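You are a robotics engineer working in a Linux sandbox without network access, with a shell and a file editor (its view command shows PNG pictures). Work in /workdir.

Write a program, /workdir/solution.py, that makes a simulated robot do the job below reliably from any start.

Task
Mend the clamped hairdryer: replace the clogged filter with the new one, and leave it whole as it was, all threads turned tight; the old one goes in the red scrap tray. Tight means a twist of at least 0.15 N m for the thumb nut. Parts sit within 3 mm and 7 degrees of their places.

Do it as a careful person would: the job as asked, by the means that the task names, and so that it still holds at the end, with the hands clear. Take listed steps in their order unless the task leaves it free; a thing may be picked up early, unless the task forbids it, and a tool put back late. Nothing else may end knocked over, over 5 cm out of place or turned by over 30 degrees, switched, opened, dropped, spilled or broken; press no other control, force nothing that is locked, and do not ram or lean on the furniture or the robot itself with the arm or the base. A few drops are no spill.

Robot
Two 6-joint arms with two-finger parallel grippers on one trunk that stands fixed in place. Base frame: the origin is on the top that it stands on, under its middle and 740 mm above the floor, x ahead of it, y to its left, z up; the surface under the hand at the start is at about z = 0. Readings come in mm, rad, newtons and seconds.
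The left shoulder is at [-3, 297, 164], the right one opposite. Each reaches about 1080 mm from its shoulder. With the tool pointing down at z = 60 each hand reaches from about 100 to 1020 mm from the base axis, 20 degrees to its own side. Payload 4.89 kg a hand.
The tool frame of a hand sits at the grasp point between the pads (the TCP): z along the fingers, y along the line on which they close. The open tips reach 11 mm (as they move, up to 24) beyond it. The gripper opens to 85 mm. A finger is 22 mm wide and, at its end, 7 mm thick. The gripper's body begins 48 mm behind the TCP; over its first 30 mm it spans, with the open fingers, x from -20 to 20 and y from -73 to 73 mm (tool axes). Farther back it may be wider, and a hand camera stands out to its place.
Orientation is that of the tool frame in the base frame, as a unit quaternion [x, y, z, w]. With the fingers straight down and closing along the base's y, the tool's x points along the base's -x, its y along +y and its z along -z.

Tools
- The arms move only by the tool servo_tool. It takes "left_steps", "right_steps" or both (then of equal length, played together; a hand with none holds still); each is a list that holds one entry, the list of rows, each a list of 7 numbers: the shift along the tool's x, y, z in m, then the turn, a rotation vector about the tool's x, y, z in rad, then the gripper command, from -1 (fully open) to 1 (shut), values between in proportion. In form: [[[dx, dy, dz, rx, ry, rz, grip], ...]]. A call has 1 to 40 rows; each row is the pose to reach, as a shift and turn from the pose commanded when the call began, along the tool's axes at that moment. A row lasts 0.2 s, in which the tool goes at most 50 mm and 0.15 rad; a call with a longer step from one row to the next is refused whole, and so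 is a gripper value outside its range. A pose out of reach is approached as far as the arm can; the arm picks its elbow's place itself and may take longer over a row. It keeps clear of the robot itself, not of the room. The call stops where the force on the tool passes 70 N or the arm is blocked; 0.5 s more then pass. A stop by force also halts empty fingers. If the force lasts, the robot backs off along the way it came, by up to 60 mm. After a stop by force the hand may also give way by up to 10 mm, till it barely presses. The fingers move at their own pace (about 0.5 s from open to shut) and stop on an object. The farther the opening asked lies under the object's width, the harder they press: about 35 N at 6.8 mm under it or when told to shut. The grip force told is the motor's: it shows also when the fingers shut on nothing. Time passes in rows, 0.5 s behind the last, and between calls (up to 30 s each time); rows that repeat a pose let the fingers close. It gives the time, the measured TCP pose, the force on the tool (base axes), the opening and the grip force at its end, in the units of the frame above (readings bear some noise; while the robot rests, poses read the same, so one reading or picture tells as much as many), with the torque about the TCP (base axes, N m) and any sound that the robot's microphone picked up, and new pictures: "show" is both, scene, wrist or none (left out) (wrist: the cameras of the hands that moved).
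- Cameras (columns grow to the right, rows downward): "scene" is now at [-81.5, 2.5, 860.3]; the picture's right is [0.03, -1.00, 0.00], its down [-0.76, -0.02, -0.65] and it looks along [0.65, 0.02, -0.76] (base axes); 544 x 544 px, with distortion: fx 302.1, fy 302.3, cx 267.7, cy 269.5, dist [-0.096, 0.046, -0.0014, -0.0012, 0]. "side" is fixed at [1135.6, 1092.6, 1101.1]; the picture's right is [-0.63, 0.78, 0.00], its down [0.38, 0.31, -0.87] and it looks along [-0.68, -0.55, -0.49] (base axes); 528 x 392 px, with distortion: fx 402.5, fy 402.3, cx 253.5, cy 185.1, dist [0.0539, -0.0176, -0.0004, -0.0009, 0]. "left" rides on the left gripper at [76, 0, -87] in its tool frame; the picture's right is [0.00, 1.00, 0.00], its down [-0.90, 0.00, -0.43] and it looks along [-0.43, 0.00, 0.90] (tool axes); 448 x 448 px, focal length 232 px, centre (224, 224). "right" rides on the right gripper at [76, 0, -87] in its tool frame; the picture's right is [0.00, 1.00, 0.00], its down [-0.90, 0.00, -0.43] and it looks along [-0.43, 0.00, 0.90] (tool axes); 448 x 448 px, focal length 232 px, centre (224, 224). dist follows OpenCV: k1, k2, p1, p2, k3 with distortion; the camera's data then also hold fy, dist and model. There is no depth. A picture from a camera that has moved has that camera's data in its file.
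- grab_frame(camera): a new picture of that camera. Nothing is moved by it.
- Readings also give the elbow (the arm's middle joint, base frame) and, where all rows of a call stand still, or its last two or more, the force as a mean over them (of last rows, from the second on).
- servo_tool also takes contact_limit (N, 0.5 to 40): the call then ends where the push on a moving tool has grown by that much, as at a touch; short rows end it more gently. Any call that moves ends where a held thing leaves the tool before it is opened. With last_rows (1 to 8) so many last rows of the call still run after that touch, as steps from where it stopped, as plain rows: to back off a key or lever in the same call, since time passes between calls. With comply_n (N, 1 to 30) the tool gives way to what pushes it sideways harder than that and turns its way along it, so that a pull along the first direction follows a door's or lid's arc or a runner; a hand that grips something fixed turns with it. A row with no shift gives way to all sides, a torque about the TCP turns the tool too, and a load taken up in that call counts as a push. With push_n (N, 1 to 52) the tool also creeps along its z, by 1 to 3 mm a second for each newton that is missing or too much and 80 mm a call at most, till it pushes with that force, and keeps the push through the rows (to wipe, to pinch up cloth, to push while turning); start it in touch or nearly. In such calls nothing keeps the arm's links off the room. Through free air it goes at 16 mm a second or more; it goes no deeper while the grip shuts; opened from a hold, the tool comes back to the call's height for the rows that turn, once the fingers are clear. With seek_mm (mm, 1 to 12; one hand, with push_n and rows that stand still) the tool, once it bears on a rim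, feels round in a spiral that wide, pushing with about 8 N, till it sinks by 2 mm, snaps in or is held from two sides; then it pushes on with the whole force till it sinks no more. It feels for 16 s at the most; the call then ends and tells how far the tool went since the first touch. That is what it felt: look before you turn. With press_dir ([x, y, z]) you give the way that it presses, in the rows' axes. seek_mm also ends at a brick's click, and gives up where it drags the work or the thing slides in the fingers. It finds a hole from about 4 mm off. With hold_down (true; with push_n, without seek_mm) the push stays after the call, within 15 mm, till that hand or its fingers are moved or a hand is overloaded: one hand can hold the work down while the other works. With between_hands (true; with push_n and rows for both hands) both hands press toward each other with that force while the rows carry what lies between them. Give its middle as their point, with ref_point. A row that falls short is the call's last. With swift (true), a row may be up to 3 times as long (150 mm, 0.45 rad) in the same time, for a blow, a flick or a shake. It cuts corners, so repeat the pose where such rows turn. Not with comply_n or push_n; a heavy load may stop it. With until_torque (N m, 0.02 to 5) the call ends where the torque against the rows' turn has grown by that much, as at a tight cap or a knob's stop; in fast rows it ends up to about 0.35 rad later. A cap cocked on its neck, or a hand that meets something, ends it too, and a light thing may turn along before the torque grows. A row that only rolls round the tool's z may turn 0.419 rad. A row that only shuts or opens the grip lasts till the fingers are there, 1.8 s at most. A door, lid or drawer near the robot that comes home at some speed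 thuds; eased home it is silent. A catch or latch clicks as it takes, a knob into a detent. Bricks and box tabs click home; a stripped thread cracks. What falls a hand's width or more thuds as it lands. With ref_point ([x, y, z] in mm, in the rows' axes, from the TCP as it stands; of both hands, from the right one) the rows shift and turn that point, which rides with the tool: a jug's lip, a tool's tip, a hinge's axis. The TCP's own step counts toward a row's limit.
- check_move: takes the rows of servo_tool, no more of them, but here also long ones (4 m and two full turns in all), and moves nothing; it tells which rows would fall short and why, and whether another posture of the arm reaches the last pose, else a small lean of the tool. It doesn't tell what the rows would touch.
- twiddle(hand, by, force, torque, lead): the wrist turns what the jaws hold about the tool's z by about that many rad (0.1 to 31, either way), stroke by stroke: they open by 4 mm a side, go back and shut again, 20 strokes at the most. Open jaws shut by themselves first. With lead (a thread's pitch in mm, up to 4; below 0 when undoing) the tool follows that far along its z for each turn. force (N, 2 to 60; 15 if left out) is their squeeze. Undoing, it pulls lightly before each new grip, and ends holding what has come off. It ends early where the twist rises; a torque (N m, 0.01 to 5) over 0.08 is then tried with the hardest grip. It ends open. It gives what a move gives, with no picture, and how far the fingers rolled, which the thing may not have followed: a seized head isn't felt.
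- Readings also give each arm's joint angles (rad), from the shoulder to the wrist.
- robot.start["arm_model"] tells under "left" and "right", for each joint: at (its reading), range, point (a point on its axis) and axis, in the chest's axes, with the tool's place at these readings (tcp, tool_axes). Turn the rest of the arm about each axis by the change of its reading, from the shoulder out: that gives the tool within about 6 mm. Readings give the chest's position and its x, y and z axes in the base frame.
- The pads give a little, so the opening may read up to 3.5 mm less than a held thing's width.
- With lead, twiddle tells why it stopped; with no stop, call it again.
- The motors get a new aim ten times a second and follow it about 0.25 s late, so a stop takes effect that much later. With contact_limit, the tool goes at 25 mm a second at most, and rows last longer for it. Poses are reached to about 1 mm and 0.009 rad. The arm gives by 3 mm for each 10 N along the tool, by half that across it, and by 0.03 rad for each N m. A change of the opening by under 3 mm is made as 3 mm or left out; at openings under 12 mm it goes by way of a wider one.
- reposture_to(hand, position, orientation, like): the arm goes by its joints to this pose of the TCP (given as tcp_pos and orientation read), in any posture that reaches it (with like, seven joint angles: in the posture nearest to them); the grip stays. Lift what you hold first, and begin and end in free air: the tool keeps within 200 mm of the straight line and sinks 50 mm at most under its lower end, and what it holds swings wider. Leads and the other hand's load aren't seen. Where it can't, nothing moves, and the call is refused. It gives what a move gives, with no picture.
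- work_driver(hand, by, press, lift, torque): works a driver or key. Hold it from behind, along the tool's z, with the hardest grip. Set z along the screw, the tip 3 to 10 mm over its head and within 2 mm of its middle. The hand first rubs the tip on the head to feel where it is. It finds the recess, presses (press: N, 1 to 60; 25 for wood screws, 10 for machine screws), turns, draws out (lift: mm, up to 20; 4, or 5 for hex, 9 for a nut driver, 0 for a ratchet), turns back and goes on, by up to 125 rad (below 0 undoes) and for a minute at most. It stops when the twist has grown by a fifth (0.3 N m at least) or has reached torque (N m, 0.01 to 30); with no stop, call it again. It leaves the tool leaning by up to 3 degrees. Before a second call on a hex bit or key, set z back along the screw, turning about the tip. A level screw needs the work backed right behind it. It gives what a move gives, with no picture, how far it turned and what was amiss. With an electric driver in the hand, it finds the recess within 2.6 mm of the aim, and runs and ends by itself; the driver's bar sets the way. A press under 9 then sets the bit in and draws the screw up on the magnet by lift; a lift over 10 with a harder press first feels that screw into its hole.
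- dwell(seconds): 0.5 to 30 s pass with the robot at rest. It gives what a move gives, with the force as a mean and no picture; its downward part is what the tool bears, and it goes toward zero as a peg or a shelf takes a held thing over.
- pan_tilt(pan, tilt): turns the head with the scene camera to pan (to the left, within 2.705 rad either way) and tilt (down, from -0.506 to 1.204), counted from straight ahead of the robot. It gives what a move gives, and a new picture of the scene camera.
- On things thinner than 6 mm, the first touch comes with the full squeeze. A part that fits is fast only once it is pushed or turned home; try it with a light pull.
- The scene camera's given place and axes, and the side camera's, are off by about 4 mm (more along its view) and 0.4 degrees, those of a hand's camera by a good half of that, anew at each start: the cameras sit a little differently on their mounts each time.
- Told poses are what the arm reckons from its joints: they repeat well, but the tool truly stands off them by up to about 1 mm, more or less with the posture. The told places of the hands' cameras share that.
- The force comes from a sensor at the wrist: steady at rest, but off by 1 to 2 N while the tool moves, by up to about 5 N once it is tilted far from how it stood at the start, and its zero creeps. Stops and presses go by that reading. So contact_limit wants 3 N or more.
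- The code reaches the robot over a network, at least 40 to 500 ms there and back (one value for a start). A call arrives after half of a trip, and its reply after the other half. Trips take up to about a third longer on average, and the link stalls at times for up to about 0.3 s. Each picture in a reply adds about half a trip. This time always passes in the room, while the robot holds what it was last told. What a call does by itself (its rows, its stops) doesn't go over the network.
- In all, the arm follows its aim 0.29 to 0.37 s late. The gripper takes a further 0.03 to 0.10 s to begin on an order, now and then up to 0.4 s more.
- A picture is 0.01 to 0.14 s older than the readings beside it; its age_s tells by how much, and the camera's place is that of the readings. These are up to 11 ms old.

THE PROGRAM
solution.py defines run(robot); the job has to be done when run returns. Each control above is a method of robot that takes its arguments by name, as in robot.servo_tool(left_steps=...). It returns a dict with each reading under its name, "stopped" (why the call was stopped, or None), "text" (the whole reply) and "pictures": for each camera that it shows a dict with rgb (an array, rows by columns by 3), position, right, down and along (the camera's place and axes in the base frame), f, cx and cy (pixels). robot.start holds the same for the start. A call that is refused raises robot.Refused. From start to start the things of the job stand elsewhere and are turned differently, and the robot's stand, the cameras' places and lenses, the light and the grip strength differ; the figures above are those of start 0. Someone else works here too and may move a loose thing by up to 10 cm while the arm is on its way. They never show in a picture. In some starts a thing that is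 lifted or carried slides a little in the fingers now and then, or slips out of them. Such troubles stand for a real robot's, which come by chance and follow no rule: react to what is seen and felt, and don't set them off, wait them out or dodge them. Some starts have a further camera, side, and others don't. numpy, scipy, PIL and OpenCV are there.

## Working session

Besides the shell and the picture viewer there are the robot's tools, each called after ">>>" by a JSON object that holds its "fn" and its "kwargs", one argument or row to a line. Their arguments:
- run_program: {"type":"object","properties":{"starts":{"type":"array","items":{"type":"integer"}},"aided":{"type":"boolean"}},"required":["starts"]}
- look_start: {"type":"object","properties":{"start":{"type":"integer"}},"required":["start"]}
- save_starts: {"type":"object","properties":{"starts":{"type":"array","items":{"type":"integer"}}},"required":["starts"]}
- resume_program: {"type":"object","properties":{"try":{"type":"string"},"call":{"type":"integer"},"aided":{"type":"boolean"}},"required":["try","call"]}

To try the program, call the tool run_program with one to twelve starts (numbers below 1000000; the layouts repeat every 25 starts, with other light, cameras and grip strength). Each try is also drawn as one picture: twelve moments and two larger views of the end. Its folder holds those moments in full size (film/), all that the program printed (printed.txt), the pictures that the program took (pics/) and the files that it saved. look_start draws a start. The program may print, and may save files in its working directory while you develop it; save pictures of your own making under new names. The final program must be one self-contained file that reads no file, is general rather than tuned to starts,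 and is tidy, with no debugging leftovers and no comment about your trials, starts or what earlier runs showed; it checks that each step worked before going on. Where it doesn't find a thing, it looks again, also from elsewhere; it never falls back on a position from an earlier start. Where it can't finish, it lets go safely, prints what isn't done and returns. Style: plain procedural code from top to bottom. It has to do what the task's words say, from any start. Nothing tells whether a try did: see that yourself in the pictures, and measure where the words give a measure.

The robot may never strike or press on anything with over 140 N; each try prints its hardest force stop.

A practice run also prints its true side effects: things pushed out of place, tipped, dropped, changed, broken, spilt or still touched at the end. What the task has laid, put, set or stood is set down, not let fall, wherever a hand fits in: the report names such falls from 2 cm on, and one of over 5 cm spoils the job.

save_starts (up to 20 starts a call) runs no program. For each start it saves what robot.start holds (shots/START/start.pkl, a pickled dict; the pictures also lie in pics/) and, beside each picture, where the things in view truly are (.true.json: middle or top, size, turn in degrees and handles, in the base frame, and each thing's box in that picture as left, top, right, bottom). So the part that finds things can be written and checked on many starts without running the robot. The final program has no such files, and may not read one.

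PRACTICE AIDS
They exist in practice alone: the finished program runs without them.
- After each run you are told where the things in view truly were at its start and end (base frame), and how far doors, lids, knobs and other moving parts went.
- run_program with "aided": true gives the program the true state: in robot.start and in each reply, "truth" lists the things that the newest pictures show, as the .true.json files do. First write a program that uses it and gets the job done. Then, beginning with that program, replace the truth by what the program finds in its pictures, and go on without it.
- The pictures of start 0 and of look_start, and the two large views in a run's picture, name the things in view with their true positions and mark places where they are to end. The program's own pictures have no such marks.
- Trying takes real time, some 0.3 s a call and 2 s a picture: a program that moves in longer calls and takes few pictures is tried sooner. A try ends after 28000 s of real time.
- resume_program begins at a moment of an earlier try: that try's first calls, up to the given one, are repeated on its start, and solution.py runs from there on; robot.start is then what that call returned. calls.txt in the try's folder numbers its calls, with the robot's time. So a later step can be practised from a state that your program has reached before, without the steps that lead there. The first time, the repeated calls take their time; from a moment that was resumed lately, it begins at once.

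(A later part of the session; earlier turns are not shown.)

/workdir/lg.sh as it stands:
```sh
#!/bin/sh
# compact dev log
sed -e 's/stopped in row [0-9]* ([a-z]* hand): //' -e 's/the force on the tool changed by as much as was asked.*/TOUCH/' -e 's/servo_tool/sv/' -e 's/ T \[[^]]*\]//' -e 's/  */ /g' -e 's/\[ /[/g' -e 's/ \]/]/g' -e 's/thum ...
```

>>> {"fn": "run_program", "kwargs": {
  "starts": [0,1,2,3,5,6,7,10],
  "aided": true
}}

```text
start 0: the program ran to its end; ended at 421 s after 169 calls; force stops 0; side effects: none; picture: runs/016_start0/film.png
truly, at the start (base frame, mm): clamped hairdryer middle [579.0, -32.0, 95.0], turned 31.0 degrees; new filter middle [588.0, -280.0, 12.0], turned -76.0 degrees; lint screen middle [555.0, -61.0, 172.0], turned 31.0 degrees; intake cover middle [555.0, -61.0, 167.0], turned 31.0 degrees; thumb nut middle [555.0, -61.0, 189.0], turned 31.0 degrees; red scrap tray top [614.0, 231.0, 5.0], turned 67.0 degrees; dryer leaflet middle [311.0, -5.0, 133.0], turned 91.0 degrees
truly, at the end (base frame, mm): clamped hairdryer middle [573.0, -60.0, 95.0], turned 15.0 degrees; new filter middle [588.0, -280.0, 12.0], turned -76.0 degrees; lint screen middle [438.0, -132.0, 5.0], turned -32.0 degrees; intake cover middle [645.0, 433.0, 30.0], turned 90.0 degrees; thumb nut middle [522.0, 105.0, 7.0], turned 89.0 degrees; clogged filter middle [543.0, -81.0, 160.0], turned 16.0 degrees; red scrap tray top [614.0, 231.0, 5.0], turned 67.0 degrees; red scrap tray middle [614.0, 231.0, 11.0], turned 67.0 degrees; spares tray middle [563.0, -272.0, 6.0], turned 102.0 degrees
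im.
The intake cover: the left hand did not reach its aim. Trying again.
While letting go: the left hand did not reach its aim.
While letting go: the left hand did not reach its aim.
The intake cover: the left hand did not reach its aim. Trying again.
While letting go: the left hand did not reach its aim.
While letting go: the left hand did not reach its aim.
The intake cover: the left hand did not reach its aim. Trying again.
While letting go: the left hand did not reach its aim.
While letting go: the left hand did not reach its aim.
The intake cover: the left hand did not reach its aim. Trying again.
While letting go: the left hand did not reach its aim.
While letting go: the left hand did not reach its aim.
The intake cover: the left hand did not reach its aim. Trying again.
While letting go: the left hand did not reach its aim.
While letting go: the left hand did not reach its aim.
The intake cover: the left hand did not reach its aim. Trying again.
While letting go: the left hand did not reach its aim.
While letting go: the left hand did not reach its aim.
The intake cover: the left hand did not reach its aim. Trying again.
While letting go: the left hand did not reach its aim.
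While letting go: the left hand did not reach its aim.
The intake cover: the left hand did not reach its aim. Trying again.
While letting go: the left hand did not reach its aim.
While letting go: the left hand did not reach its aim.
The intake cover: the left hand did not reach its aim. Trying again.
While letting go: the left hand did not reach its aim.
While letting go: the left hand did not reach its aim.
The intake cover: the left hand did not reach its aim. Trying again.
While letting go: the left hand did not reach its aim.
While letting go: the left hand did not reach its aim.
The intake cover: the left hand did not reach its aim. Trying again.
While letting go: the left hand did not reach its aim.
While letting go: the left hand did not reach its aim.
Stopped: the intake cover would not go where it belongs.
While letting go: the left hand did not reach its aim.
While letting go: the left hand did not reach its aim.
The hands could not be drawn clear: the left hand did not reach its aim.
Not done: take off the intake cover; take off the lint screen; put the clogged filter in the scrap tray; fit the new filter; refit the lint screen; refit the intake cover; screw the thumb nut tight; see that the clogged filter is still in the scrap tray.
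pics 31 real 561 cpu 14 sim 420

start 1: the program ran to its end; ended at 588 s after 299 calls; force stops 0; side effects: none; picture: runs/016_start1/film.png
truly, at the start (base frame, mm): clamped hairdryer middle [584.0, -142.0, 95.0], turned 65.0 degrees; new filter middle [505.0, -346.0, 12.0], turned -20.0 degrees; lint screen middle [580.0, -179.0, 172.0], turned 65.0 degrees; intake cover middle [580.0, -179.0, 167.0], turned 65.0 degrees; thumb nut middle [580.0, -179.0, 189.0], turned 65.0 degrees; red scrap tray top [545.0, 151.0, 5.0], turned 79.0 degrees; spares tray middle [508.0, -390.0, 6.0], turned 70.0 degrees; red scrap tray middle [545.0, 151.0, 11.0], turned 79.0 degrees; dryer leaflet middle [226.0, -67.0, 133.0], turned 99.0 degrees
truly, at the end (base frame, mm): clamped hairdryer middle [584.0, -142.0, 95.0], turned 65.0 degrees; new filter middle [672.0, -320.0, 8.0], turned -144.0 degrees; lint screen middle [377.0, 303.0, 5.0], turned 73.0 degrees; intake cover middle [580.0, 329.0, 15.0], turned 65.0 degrees; thumb nut middle [428.0, -45.0, 7.0], turned 104.0 degrees; clogged filter middle [545.0, 153.0, 12.0], turned 71.0 degrees; red scrap tray top [545.0, 151.0, 5.0], turned 79.0 degrees; spares tray middle [508.0, -390.0, 6.0], turned 70.0 degrees; red scrap tray middle [545.0, 151.0, 11.0], turned 79.0 degrees
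truly, parts that move: pink aftercare box lid turns from 90 (shut) to 0 (open) degrees: 0 at the start, 0 to 0 on the way, 0 at the end; pink aftercare box lid flap turns from 90 (shut) to 0 (open) degrees: 0 at the start, 0 to 0 on the way, 0 at the end
ht hand did not reach its aim.
While letting go: the right hand did not reach its aim.
The new filter: the right hand did not reach its aim. Trying again.
While letting go: the right hand did not reach its aim.
While letting go: the right hand did not reach its aim.
The new filter: the right hand did not reach its aim. Trying again.
While letting go: the right hand did not reach its aim.
While letting go: the right hand did not reach its aim.
The new filter: the right hand did not reach its aim. Trying again.
While letting go: the right hand did not reach its aim.
While letting go: the right hand did not reach its aim.
The new filter: the right hand did not reach its aim. Trying again.
While letting go: the right hand did not reach its aim.
While letting go: the right hand did not reach its aim.
The new filter: the right hand did not reach its aim. Trying again.
While letting go: the right hand did not reach its aim.
While letting go: the right hand did not reach its aim.
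The new filter: the right hand did not reach its aim. Trying again.
While letting go: the right hand did not reach its aim.
While letting go: the right hand did not reach its aim.
The new filter: the right hand did not reach its aim. Trying again.
While letting go: the right hand did not reach its aim.
While letting go: the right hand did not reach its aim.
The new filter: the right hand did not reach its aim. Trying again.
While letting go: the right hand did not reach its aim.
While letting go: the right hand did not reach its aim.
The new filter: the right hand did not reach its aim. Trying again.
While letting go: the right hand did not reach its aim.
While letting go: the right hand did not reach its aim.
The new filter: the right hand did not reach its aim. Trying again.
While letting go: the right hand did not reach its aim.
While letting go: the right hand did not reach its aim.
The new filter: the right hand did not reach its aim. Trying again.
While letting go: the right hand did not reach its aim.
While letting go: the right hand did not reach its aim.
Stopped: the new filter would not go where it belongs.
While letting go: the right hand did not reach its aim.
While letting go: the right hand did not reach its aim.
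The hands could not be drawn clear: the right hand did not reach its aim.
Not done: fit the new filter; refit the lint screen; refit the intake cover; screw the thumb nut tight; see that the clogged filter is still in the scrap tray.
pics 63 real 733 cpu 18 sim 588

start 2: the program ran to its end; ended at 524 s after 274 calls; force stops 0; side effects: none; picture: runs/016_start2/film.png
truly, at the start (base frame, mm): clamped hairdryer middle [565.0, 48.0, 95.0], turned 50.0 degrees; new filter middle [551.0, -260.0, 12.0], turned -75.0 degrees; lint screen middle [551.0, 13.0, 172.0], turned 50.0 degrees; intake cover middle [551.0, 13.0, 167.0], turned 50.0 degrees; thumb nut middle [551.0, 13.0, 189.0], turned 50.0 degrees; red scrap tray top [478.0, 299.0, 5.0], turned 99.0 degrees; spares tray middle [547.0, -301.0, 6.0], turned 94.0 degrees; red scrap tray middle [478.0, 299.0, 11.0], turned 99.0 degrees
truly, at the end (base frame, mm): clamped hairdryer middle [564.0, 47.0, 95.0], turned 50.0 degrees; new filter middle [671.0, -77.0, 25.0], turned -120.0 degrees; intake cover middle [592.0, -135.0, 15.0], turned 50.0 degrees; thumb nut middle [441.0, -129.0, 7.0], turned 45.0 degrees; clogged filter middle [478.0, 299.0, 12.0], turned 48.0 degrees; red scrap tray top [478.0, 299.0, 5.0], turned 99.0 degrees; spares tray middle [547.0, -301.0, 6.0], turned 94.0 degrees; red scrap tray middle [478.0, 299.0, 11.0], turned 99.0 degrees
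truly, parts that move: pink aftercare box lid flap turns from 90 (shut) to 0 (open) degrees: 0 at the start, 0 to 0 on the way, 0 at the end; pink aftercare box lid turns from 90 (shut) to 0 (open) degrees: 0 at the start, 0 to 0 on the way, 0 at the end; pink aftercare box back wall turns from 90 (shut) to 0 (open) degrees: -0 at the start, -0 to -0 on the way, -0 at the end
ht hand did not reach its aim.
While letting go: the right hand did not reach its aim.
The new filter: the right hand did not reach its aim. Trying again.
While letting go: the right hand did not reach its aim.
While letting go: the right hand did not reach its aim.
The new filter: the right hand did not reach its aim. Trying again.
While letting go: the right hand did not reach its aim.
While letting go: the right hand did not reach its aim.
The new filter: the right hand did not reach its aim. Trying again.
While letting go: the right hand did not reach its aim.
While letting go: the right hand did not reach its aim.
The new filter: the right hand did not reach its aim. Trying again.
While letting go: the right hand did not reach its aim.
While letting go: the right hand did not reach its aim.
The new filter: the right hand did not reach its aim. Trying again.
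While letting go: the right hand did not reach its aim.
While letting go: the right hand did not reach its aim.
The new filter: the right hand did not reach its aim. Trying again.
While letting go: the right hand did not reach its aim.
While letting go: the right hand did not reach its aim.
The new filter: the right hand did not reach its aim. Trying again.
While letting go: the right hand did not reach its aim.
While letting go: the right hand did not reach its aim.
The new filter: the right hand did not reach its aim. Trying again.
While letting go: the right hand did not reach its aim.
While letting go: the right hand did not reach its aim.
The new filter: the right hand did not reach its aim. Trying again.
While letting go: the right hand did not reach its aim.
While letting go: the right hand did not reach its aim.
The new filter: the right hand did not reach its aim. Trying again.
While letting go: the right hand did not reach its aim.
While letting go: the right hand did not reach its aim.
The new filter: the right hand did not reach its aim. Trying again.
While letting go: the right hand did not reach its aim.
While letting go: the right hand did not reach its aim.
Stopped: the new filter would not go where it belongs.
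While letting go: the right hand did not reach its aim.
While letting go: the right hand did not reach its aim.
The hands could not be drawn clear: the right hand did not reach its aim.
Not done: fit the new filter; refit the lint screen; refit the intake cover; screw the thumb nut tight; see that the clogged filter is still in the scrap tray.
pics 55 real 694 cpu 15 sim 524

start 3: the program ran to its end; ended at 537 s after 282 calls; force stops 0; side effects: none; picture: runs/016_start3/film.png
truly, at the start (base frame, mm): clamped hairdryer middle [420.0, 84.0, 95.0], turned 77.0 degrees; new filter middle [467.0, -148.0, 12.0], turned -102.0 degrees; lint screen middle [424.0, 47.0, 172.0], turned 77.0 degrees; intake cover middle [424.0, 47.0, 167.0], turned 77.0 degrees; thumb nut middle [424.0, 47.0, 189.0], turned 77.0 degrees; red scrap tray top [478.0, 348.0, 5.0], turned 69.0 degrees; spares tray middle [492.0, -147.0, 6.0], turned 69.0 degrees; red scrap tray middle [478.0, 348.0, 11.0], turned 69.0 degrees
truly, at the end (base frame, mm): clamped hairdryer middle [420.0, 84.0, 95.0], turned 77.0 degrees; new filter middle [373.0, -391.0, 25.0], turned -92.0 degrees; lint screen middle [545.0, -29.0, 5.0], turned 77.0 degrees; intake cover middle [537.0, -336.0, 15.0], turned 78.0 degrees; thumb nut middle [441.0, -324.0, 7.0], turned -86.0 degrees; clogged filter middle [477.0, 347.0, 12.0], turned 75.0 degrees; red scrap tray top [478.0, 348.0, 5.0], turned 69.0 degrees; spares tray middle [492.0, -147.0, 6.0], turned 69.0 degrees; red scrap tray middle [478.0, 348.0, 11.0], turned 69.0 degrees; dryer leaflet middle [215.0, 87.0, 133.0], turned 93.0 degrees
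ht hand did not reach its aim.
While letting go: the right hand did not reach its aim.
The new filter: the right hand did not reach its aim. Trying again.
While letting go: the right hand did not reach its aim.
While letting go: the right hand did not reach its aim.
The new filter: the right hand did not reach its aim. Trying again.
While letting go: the right hand did not reach its aim.
While letting go: the right hand did not reach its aim.
The new filter: the right hand did not reach its aim. Trying again.
While letting go: the right hand did not reach its aim.
While letting go: the right hand did not reach its aim.
The new filter: the right hand did not reach its aim. Trying again.
While letting go: the right hand did not reach its aim.
While letting go: the right hand did not reach its aim.
The new filter: the right hand did not reach its aim. Trying again.
While letting go: the right hand did not reach its aim.
While letting go: the right hand did not reach its aim.
The new filter: the right hand did not reach its aim. Trying again.
While letting go: the right hand did not reach its aim.
While letting go: the right hand did not reach its aim.
The new filter: the right hand did not reach its aim. Trying again.
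While letting go: the right hand did not reach its aim.
While letting go: the right hand did not reach its aim.
The new filter: the right hand did not reach its aim. Trying again.
While letting go: the right hand did not reach its aim.
While letting go: the right hand did not reach its aim.
The new filter: the right hand did not reach its aim. Trying again.
While letting go: the right hand did not reach its aim.
While letting go: the right hand did not reach its aim.
The new filter: the right hand did not reach its aim. Trying again.
While letting go: the right hand did not reach its aim.
While letting go: the right hand did not reach its aim.
The new filter: the right hand did not reach its aim. Trying again.
While letting go: the right hand did not reach its aim.
While letting go: the right hand did not reach its aim.
Stopped: the new filter would not go where it belongs.
While letting go: the right hand did not reach its aim.
While letting go: the right hand did not reach its aim.
The hands could not be drawn clear: the right hand did not reach its aim.
Not done: fit the new filter; refit the lint screen; refit the intake cover; screw the thumb nut tight; see that the clogged filter is still in the scrap tray.
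pics 62 real 679 cpu 21 sim 537

start 5: the program ran to its end; ended at 695 s after 338 calls; force stops 0; side effects: none; picture: runs/016_start5/film.png
truly, at the start (base frame, mm): clamped hairdryer middle [613.0, 69.0, 95.0], turned 57.0 degrees; new filter middle [532.0, -276.0, 12.0], turned 73.0 degrees; lint screen middle [604.0, 33.0, 172.0], turned 57.0 degrees; intake cover middle [604.0, 33.0, 167.0], turned 57.0 degrees; thumb nut middle [604.0, 33.0, 189.0], turned 57.0 degrees; red scrap tray top [588.0, 277.0, 5.0], turned 91.0 degrees; red scrap tray middle [588.0, 277.0, 11.0], turned 91.0 degrees; spares tray middle [567.0, -285.0, 6.0], turned 91.0 degrees; dryer leaflet middle [301.0, 26.0, 133.0], turned 101.0 degrees
truly, at the end (base frame, mm): 
letting go: the right hand did not reach its aim.
While letting go: the right hand did not reach its aim.
The intake cover: the right hand did not reach its aim. Trying again.
While letting go: the right hand did not reach its aim.
While letting go: the right hand did not reach its aim.
The intake cover: the right hand did not reach its aim. Trying again.
While letting go: the right hand did not reach its aim.
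While letting go: the right hand did not reach its aim.
The intake cover: the right hand did not reach its aim. Trying again.
While letting go: the right hand did not reach its aim.
While letting go: the right hand did not reach its aim.
The intake cover: the right hand did not reach its aim. Trying again.
While letting go: the right hand did not reach its aim.
While letting go: the right hand did not reach its aim.
The intake cover: the right hand did not reach its aim. Trying again.
While letting go: the right hand did not reach its aim.
While letting go: the right hand did not reach its aim.
The intake cover: the right hand did not reach its aim. Trying again.
While letting go: the right hand did not reach its aim.
While letting go: the right hand did not reach its aim.
The intake cover: the right hand did not reach its aim. Trying again.
While letting go: the right hand did not reach its aim.
While letting go: the right hand did not reach its aim.
The intake cover: the right hand did not reach its aim. Trying again.
While letting go: the right hand did not reach its aim.
While letting go: the right hand did not reach its aim.
The intake cover: the right hand did not reach its aim. Trying again.
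While letting go: the right hand did not reach its aim.
While letting go: the right hand did not reach its aim.
The intake cover: the right hand did not reach its aim. Trying again.
While letting go: the right hand did not reach its aim.
While letting go: the right hand did not reach its aim.
The intake cover: the right hand did not reach its aim. Trying again.
While letting go: the right hand did not reach its aim.
While letting go: the right hand did not reach its aim.
Stopped: the intake cover would not go where it belongs.
While letting go: the right hand did not reach its aim.
While letting go: the right hand did not reach its aim.
The hands could not be drawn clear: the right hand did not reach its aim.
Not done: refit the intake cover; screw the thumb nut tight; see that the clogged filter is still in the scrap tray.
pics 71 real 820 cpu 22 sim 694

start 6: the program ran to its end; ended at 884 s after 438 calls; force stops 0; side effects: none; picture: runs/016_start6/film.png
truly, at the start (base frame, mm): clamped hairdryer middle [504.0, -25.0, 95.0], turned 122.0 degrees; new filter middle [509.0, -329.0, 12.0], turned 140.0 degrees; lint screen middle [532.0, -49.0, 172.0], turned 122.0 degrees; intake cover middle [532.0, -49.0, 167.0], turned 122.0 degrees; thumb nut middle [532.0, -49.0, 189.0], turned 122.0 degrees; red scrap tray top [501.0, 200.0, 5.0], turned 88.0 degrees; spares tray middle [548.0, -309.0, 6.0], turned 92.0 degrees; red scrap tray middle [501.0, 200.0, 11.0], turned 88.0 degrees
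truly, at the end (base frame, mm): clamped hairdryer middle [504.0, -26.0, 95.0], turned 122.0 degrees; new filter middle [532.0, -49.0, 160.0], turned 135.0 degrees; lint screen middle [399.0, -357.0, 5.0], turned 122.0 degrees; intake cover middle [603.0, -171.0, 15.0], turned 122.0 degrees; thumb nut middle [427.0, -177.0, 7.0], turned -52.0 degrees; clogged filter middle [499.0, 202.0, 12.0], turned 121.0 degrees; red scrap tray top [501.0, 200.0, 5.0], turned 88.0 degrees; spares tray middle [548.0, -309.0, 6.0], turned 92.0 degrees; red scrap tray middle [501.0, 200.0, 11.0], turned 88.0 degrees
truly, parts that move: pink aftercare box inner wall turns from 90 (shut) to 0 (open) degrees: 0 at the start, 0 to 0 on the way, 0 at the end
The lint screen: the right hand did not reach its aim. Trying again.
The lint screen: the right hand did not reach its aim. Trying again.
The lint screen: the right hand did not reach its aim. Trying again.
The lint screen: the right hand did not reach its aim. Trying again.
The lint screen: the right hand did not reach its aim. Trying again.
The lint screen: the right hand did not reach its aim. Trying again.
The lint screen: the right hand did not reach its aim. Trying again.
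The lint screen: the right hand did not reach its aim. Trying again.
The lint screen: the right hand did not reach its aim. Trying again.
The lint screen: the right hand did not reach its aim. Trying again.
The lint screen: the right hand did not reach its aim. Trying again.
The lint screen: the right hand did not reach its aim. Trying again.
The lint screen: the right hand did not reach its aim. Trying again.
The lint screen: the right hand did not reach its aim. Trying again.
The lint screen: the right hand did not reach its aim. Trying again.
The lint screen: the right hand did not reach its aim. Trying again.
The lint screen: the right hand did not reach its aim. Trying again.
The lint screen: the right hand did not reach its aim. Trying again.
The lint screen: the right hand did not reach its aim. Trying again.
The lint screen: the right hand did not reach its aim. Trying again.
Stopped: the lint screen would not go where it belongs.
Not done: refit the lint screen; refit the intake cover; screw the thumb nut tight; see that the clogged filter is still in the scrap tray.
pics 119 real 894 cpu 56 sim 884

start 7: the program ran to its end; ended at 485 s after 232 calls; force stops 0; side effects: none; picture: runs/016_start7/film.png
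truly, at the start (base frame, mm): clamped hairdryer middle [514.0, -11.0, 95.0], turned 87.0 degrees; new filter middle [489.0, -305.0, 12.0], turned 92.0 degrees; lint screen middle [524.0, -46.0, 172.0], turned 87.0 degrees; intake cover middle [524.0, -46.0, 167.0], turned 87.0 degrees; thumb nut middle [524.0, -46.0, 189.0], turned 87.0 degrees; red scrap tray top [451.0, 208.0, 5.0], turned 92.0 degrees; red scrap tray middle [451.0, 208.0, 11.0], turned 92.0 degrees; spares tray middle [520.0, -304.0, 6.0], turned 103.0 degrees
truly, at the end (base frame, mm): clamped hairdryer middle [514.0, -11.0, 95.0], turned 87.0 degrees; new filter middle [489.0, -305.0, 12.0], turned 92.0 degrees; lint screen middle [480.0, 396.0, 5.0], turned 87.0 degrees; intake cover middle [615.0, 183.0, 15.0], turned 86.0 degrees; thumb nut middle [577.0, 384.0, 7.0], turned 136.0 degrees; clogged filter middle [644.0, 307.0, 8.0], turned 145.0 degrees; red scrap tray top [451.0, 208.0, 5.0], turned 92.0 degrees; red scrap tray middle [451.0, 208.0, 11.0], turned 92.0 degrees; spares tray middle [520.0, -304.0, 6.0], turned 103.0 degrees
left hand did not reach its aim.
The clogged filter: the left hand did not reach its aim. Trying again.
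While letting go: the left hand did not reach its aim.
While letting go: the left hand did not reach its aim.
The clogged filter: the left hand did not reach its aim. Trying again.
While letting go: the left hand did not reach its aim.
While letting go: the left hand did not reach its aim.
The clogged filter: the left hand did not reach its aim. Trying again.
While letting go: the left hand did not reach its aim.
While letting go: the left hand did not reach its aim.
The clogged filter: the left hand did not reach its aim. Trying again.
While letting go: the left hand did not reach its aim.
While letting go: the left hand did not reach its aim.
The clogged filter: the left hand did not reach its aim. Trying again.
While letting go: the left hand did not reach its aim.
While letting go: the left hand did not reach its aim.
The clogged filter: the left hand did not reach its aim. Trying again.
While letting go: the left hand did not reach its aim.
While letting go: the left hand did not reach its aim.
The clogged filter: the left hand did not reach its aim. Trying again.
While letting go: the left hand did not reach its aim.
While letting go: the left hand did not reach its aim.
The clogged filter: the left hand did not reach its aim. Trying again.
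While letting go: the left hand did not reach its aim.
While letting go: the left hand did not reach its aim.
The clogged filter: the left hand did not reach its aim. Trying again.
While letting go: the left hand did not reach its aim.
While letting go: the left hand did not reach its aim.
The clogged filter: the left hand did not reach its aim. Trying again.
While letting go: the left hand did not reach its aim.
While letting go: the left hand did not reach its aim.
The clogged filter: the left hand did not reach its aim. Trying again.
While letting go: the left hand did not reach its aim.
While letting go: the left hand did not reach its aim.
Stopped: the clogged filter would not go where it belongs.
While letting go: the left hand did not reach its aim.
While letting go: the left hand did not reach its aim.
The hands could not be drawn clear: the left hand did not reach its aim.
Not done: put the clogged filter in the scrap tray; fit the new filter; refit the lint screen; refit the intake cover; screw the thumb nut tight; see that the clogged filter is still in the scrap tray.
pics 45 real 631 cpu 12 sim 485

start 10: the program ran to its end; ended at 678 s after 303 calls; force stops 0; side effects: none; picture: runs/016_start10/film.png
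truly, at the start (base frame, mm): clamped hairdryer middle [552.0, -114.0, 95.0], turned 65.0 degrees; new filter middle [545.0, -364.0, 12.0], turned 162.0 degrees; lint screen middle [548.0, -151.0, 172.0], turned 65.0 degrees; intake cover middle [548.0, -151.0, 167.0], turned 65.0 degrees; thumb nut middle [548.0, -151.0, 189.0], turned 65.0 degrees; red scrap tray top [494.0, 180.0, 5.0], turned 115.0 degrees; red scrap tray middle [494.0, 180.0, 11.0], turned 115.0 degrees; dryer leaflet middle [238.0, -70.0, 133.0], turned 91.0 degrees; spares tray middle [556.0, -397.0, 6.0], turned 72.0 degrees
truly, at the end (base frame, mm): clamped hairdryer middle [552.0, -114.0, 95.0], turned 64.0 degrees; new filter middle [548.0, -150.0, 160.0], turned 142.0 degrees; lint screen middle [621.0, 365.0, 26.0], turned 90.0 degrees; intake cover middle [645.0, 93.0, 15.0], turned 65.0 degrees; thumb nut middle [438.0, 9.0, 7.0], turned 104.0 degrees; clogged filter middle [492.0, 182.0, 12.0], turned 65.0 degrees; red scrap tray top [494.0, 180.0, 5.0], turned 115.0 degrees; red scrap tray middle [494.0, 180.0, 11.0], turned 115.0 degrees; spares tray middle [556.0, -397.0, 6.0], turned 72.0 degrees
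truly, parts that move: pink aftercare box left side turns from 90 (shut) to 0 (open) degrees: -0 at the start, -0 to -0 on the way, -0 at the end; pink aftercare box front wall turns from 90 (shut) to 0 (open) degrees: -0 at the start, -0 to -0 on the way, -0 at the end; pink aftercare box right side turns from 90 (shut) to 0 (open) degrees: -0 at the start, -0 to -0 on the way, -0 at the end; pink aftercare box inner wall turns from 90 (shut) to 0 (open) degrees: 0 at the start, 0 to 0 on the way, 0 at the end
s aim. Trying again.
While letting go: the left hand did not reach its aim.
While letting go: the left hand did not reach its aim.
The lint screen: the left hand did not reach its aim. Trying again.
While letting go: the left hand did not reach its aim.
While letting go: the left hand did not reach its aim.
The lint screen: the left hand did not reach its aim. Trying again.
While letting go: the left hand did not reach its aim.
While letting go: the left hand did not reach its aim.
The lint screen: the left hand did not reach its aim. Trying again.
While letting go: the left hand did not reach its aim.
While letting go: the left hand did not reach its aim.
The lint screen: the left hand did not reach its aim. Trying again.
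While letting go: the left hand did not reach its aim.
While letting go: the left hand did not reach its aim.
The lint screen: the left hand did not reach its aim. Trying again.
While letting go: the left hand did not reach its aim.
While letting go: the left hand did not reach its aim.
The lint screen: the left hand did not reach its aim. Trying again.
While letting go: the left hand did not reach its aim.
While letting go: the left hand did not reach its aim.
The lint screen: the left hand did not reach its aim. Trying again.
While letting go: the left hand did not reach its aim.
While letting go: the left hand did not reach its aim.
The lint screen: the left hand did not reach its aim. Trying again.
While letting go: the left hand did not reach its aim.
While letting go: the left hand did not reach its aim.
The lint screen: the left hand did not reach its aim. Trying again.
While letting go: the left hand did not reach its aim.
While letting go: the left hand did not reach its aim.
The lint screen: the left hand did not reach its aim. Trying again.
While letting go: the left hand did not reach its aim.
While letting go: the left hand did not reach its aim.
The lint screen: the left hand did not reach its aim. Trying again.
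While letting go: the left hand did not reach its aim.
While letting go: the left hand did not reach its aim.
Stopped: the lint screen would not go where it belongs.
While letting go: the left hand did not reach its aim.
While letting go: the left hand did not reach its aim.
The hands could not be drawn clear: the left hand did not reach its aim.
Not done: refit the lint screen; refit the intake cover; screw the thumb nut tight; see that the clogged filter is still in the scrap tray.
pics 65 real 805 cpu 18 sim 677
```

```bash
cd /workdir && for s in 0 1 2 3 5 6 7 10; do echo == $s; ./lg.sh 016_start$s 150 | grep -m1 -B5 'did not reach' | grep -v recheck ; done; head -c 600 runs/016_start1/calls.txt; ls runs/016_start1
```

```text
== 0
 322.4 grasps left 679 yaw 0.00 lean -0.50 open 73 z 180.2 cost 18.0
 352.0 sv left [655.2 432.3 40.4] F [0.7, 1.5, 1.7] w 58.9 29.9 TOUCH
 355.7 set down left [642. 432. 0.] yaw 0.00 lean 1.00 swing -0.25
 357.4 PRINT The cover: the left hand did not reach its aim. Trying again.
== 1
 394.5 grasps left 1 yaw 0.00 lean 0.00 open 66 z 176.0 cost 0.0
 405.8 sv left [580.1 -178.5 176.2] F [-0.5, 1.8, 1.0] w 43.8 1.3 the held thing left the tool; the commanded pose is now the
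 410.4 held old pic 44 slide [0.5 -0.4 0.] w 44.1 2.3 [580.7 -178.7 208.5] tilt 0.1 sc 0.81 ERR [0.7 1.3 0.5] ttilt 0
 410.4 STAGE old 1.5 [505.6 348. 62.] 0.0 tilt 86.17274518845417
 413.0 PRINT The old: the left hand did not reach its aim. Trying again.
== 2
 430.8 grasps right 599 yaw 1.31 lean 0.00 open 66 z 29.0 cost -0.9
 446.5 held new pic 54 slide [0.7 1.3 0.] w 43.6 1.9 [525. -305.3 108.2] tilt 0.2 sc 0.83 ERR [0. -0.3 0.2] ttilt 0
 446.5 STAGE new 1.0 [684. -83.7 37.3] -0.5235987755982988 tilt 85.69757390900631
 466.2 PRINT The new: staged. Trying again.
 467.7 PRINT While letting go: the right hand did not reach its aim.
== 3
 467.0 PRINT The new: staged. Trying again.
 477.9 find new pic 60 [372.3 -392.1 24.3] tilt 89.8 sc 0.69 ERR [-0.7 -1.1 -0.7] ttilt 90
 477.9 grasps right 35 yaw -0.04 lean -0.50 open 66 z 38.0 cost 2.3
 481.0 stud [425. 46.5 190.] off [0.1 -0. 0.] 0.69
 481.0 grasps right 35 yaw -0.04 lean -0.50 open 66 z 38.0 cost 2.3
 484.1 PRINT The new: the right hand did not reach its aim. Trying again.
== 5
 600.3 grasps right 529 yaw 0.00 lean 0.00 open 73 z 30.0 cost -1.4
 613.1 STAGE cover 1.5 [546.2 -114. 62.] 0.0 tilt 114.60413757127728
 629.8 PRINT The cover: staged. Trying again.
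 631.0 PRINT While letting go: the right hand did not reach its aim.
== 6
 486.9 find screen pic 60 [398.3 -356.7 6.] tilt 1.8 sc 0.87 ERR [-0.7 0.3 1.] ttilt 0
 486.9 grasps right 652 yaw 0.00 lean 0.00 open 66 z 22.5 cost -1.4
 490.3 stud [533. -48.8 190.] off [0.3 0.3 0.] 0.60
 490.3 tray spares (array([549.1, -310.4]), 3) [([548.0, -309.0, 6.0], 92.0)]
 490.3 grasps right 652 yaw 0.00 lean 0.00 open 66 z 22.5 cost -1.4
 498.4 PRINT The screen: the right hand did not reach its aim. Trying again.
== 7
 392.2 grasps left 1 yaw 0.00 lean 0.00 open 66 z 176.0 cost 0.0
 408.0 held old pic 44 slide [0.1 0. 0.] w 43.7 2.1 [523.3 -46.5 207.8] tilt 0.5 sc 0.73 ERR [0.3 -0.5 0.8] ttilt 0
 408.0 STAGE old 1.5 [626.5 287.4 62.] 0.5235987755982988 tilt 85.94374240514499
 424.8 PRINT The old: staged. Trying again.
 426.2 PRINT While letting go: the left hand did not reach its aim.
== 10
 576.4 grasps left 770 yaw 0.00 lean 0.00 open 66 z 22.5 cost -1.4
 590.7 STAGE screen 1.0 [636.4 360. 37.5] 0.0 tilt 86.0071063232819
 603.3 PRINT The screen: staged. Trying again.
 605.5 PRINT While letting go: the left hand did not reach its aim.
1 1.6 s servo_tool
2 3.9 s servo_tool
3 3.9 s grab_frame
4 5.0 s servo_tool
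5 5.1 s grab_frame
6 8.3 s servo_tool
7 8.3 s grab_frame
8 11.6 s servo_tool
9 11.6 s grab_frame
10 12.9 s servo_tool
11 13.0 s grab_frame
12 16.1 s servo_tool
13 16.2 s grab_frame
14 19.4 s servo_tool
15 19.5 s grab_frame
16 20.5 s servo_tool
17 22.8 s servo_tool
18 22.9 s grab_frame
19 25.6 s servo_tool
20 28.4 s servo_tool
21 28.5 s grab_frame
22 30.5 s servo_tool
23 30.6 s grab_frame
24 33.8 s servo_tool
25 33.8 s grab_frame
26 37.0 s servo_tool
27 37.1 s grab_frame
28 38.5 s servo_tool
29 38.6 s grab_frame
30 41.7calls.txt
dev.txt
film
film.png
pics
pics.pkl
printed.txt
solution.py
```

View /workdir/runs/016_start0/film.png

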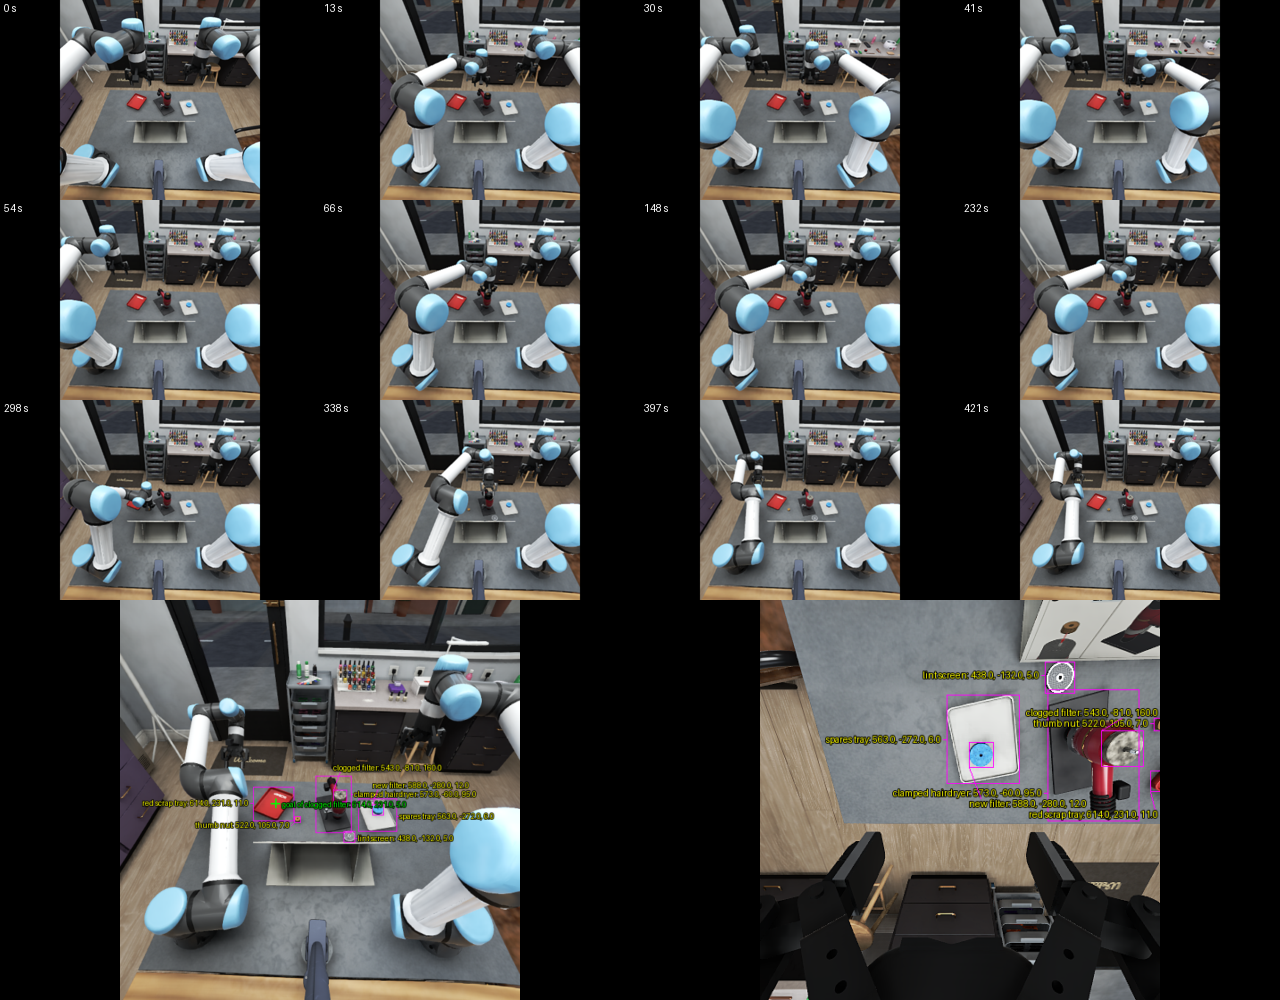

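```bash
cd /workdir && ./lg.sh 016_start0 150 | grep -m12 -E 'cover' | head -6; echo; for r in $(ls runs | grep -E '^01[456]'); do ./lg.sh $r 150 | grep -E '(find|reject) cover' | sed -e 's/.*\(find\|reject\) cover pic \([0-9]*\) \[[^ ]* [^ ]* \([^]]*\)\] tilt \([^ ]*\) sc \([^ ]*\).*/\1:\2 z\3 t\4 \5/' | tr '\n' ';' | cut -c1-200; echo " $r"; done
```

```text
 318.5 find cover pic 28 [554.8 -60.9 166.1] tilt 179.5 sc 0.81 ERR [-0.2 0.1 -0.9] ttilt 0
 322.4 recheck 6 cover pic 29 [0.3 0.1 0.] [555.1 -60.7 167.] tilt 180.0 sc 0.65 ERR [0.1 0.3 0.] ttilt 0
 322.4 recheck 2.4 cover pic 29 [-0.5 -0.2 0.] [554.2 -61. 167.] tilt 180.0 sc 0.64 ERR [-0.8 -0. 0.] ttilt 0
 330.2 recheck 3 cover pic 30 [1. 0. 0.] [555.2 -61. 167.] tilt 180.0 sc 0.66 ERR [0.2 -0. 0.] ttilt 0
 357.4 PRINT The cover: the left hand did not reach its aim. Trying again.
 360.7 PRINT The cover: the left hand did not reach its aim. Trying again.

find:27 z167.5 t1.0 0.62;find:72 z14.5 t5.2 0.65;find:78 z17. t1.4 0.68;find:83 z167.6 t1.0 0.66;
 014_start1
find:27 z165.9 t1.8 0.52;find:60 z11.7 t4.0 0.68;find:65 z166.8 t1.3 0.54;
 014_start2
find:27 z166.1 t1.6 0.62;find:60 z14. t9.2 0.72;find:65 z166.4 t1.7 0.62;
 014_start3
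find:27 z166. t1.1 0.65;find:60 z13.9 t5.4 0.68;find:64 z14.8 t1.7 0.60;find:69 z166.2 t0.3 0.64;
 015_start25
find:27 z166. t1.1 0.63;find:60 z12.5 t4.5 0.70;find:65 z166.8 t1.4 0.63;
 015_start30
find:30 z166.5 t1.3 0.63;find:63 z13.6 t6.4 0.71;find:66 z14.7 t0.9 0.68;find:71 z166.6 t0.7 0.62;
 015_start31
find:27 z166.6 t1.5 0.57;find:60 z15.3 t3.7 0.71;find:63 z14.2 t3.7 0.73;find:68 z166.6 t1.8 0.59;
 015_start32
find:27 z166.7 t1.7 0.62;find:60 z14.7 t1.5 0.74;find:65 z167. t1.2 0.64;
 015_start33
find:28 z166.5 t0.8 0.59;
 015_start34
find:27 z166.9 t1.6 0.64;find:60 z13.4 t4.0 0.72;find:63 z16.8 t0.9 0.70;find:68 z166.2 t0.9 0.65;
 015_start35
find:27 z166. t2.0 0.67;
 015_start36
find:28 z166.1 t179.5 0.81;
 016_start0
find:28 z166. t1.8 0.66;find:32 z12.8 t5.7 0.69;
 016_start1
find:28 z166.8 t1.9 0.57;find:32 z14.1 t6.3 0.72;
 016_start10
find:28 z165.3 t1.1 0.54;find:32 z12.9 t5.0 0.69;
 016_start2
find:28 z166.2 t1.1 0.62;find:32 z17.7 t0.9 0.69;
 016_start3
find:28 z167. t0.8 0.62;find:32 z13.4 t1.5 0.63;find:67 z16. t1.5 0.64;
 016_start5
find:28 z167.2 t1.7 0.55;find:32 z17.8 t0.8 0.70;
 016_start6
find:28 z166.4 t1.6 0.63;find:32 z13.6 t5.5 0.68;
 016_start7
```

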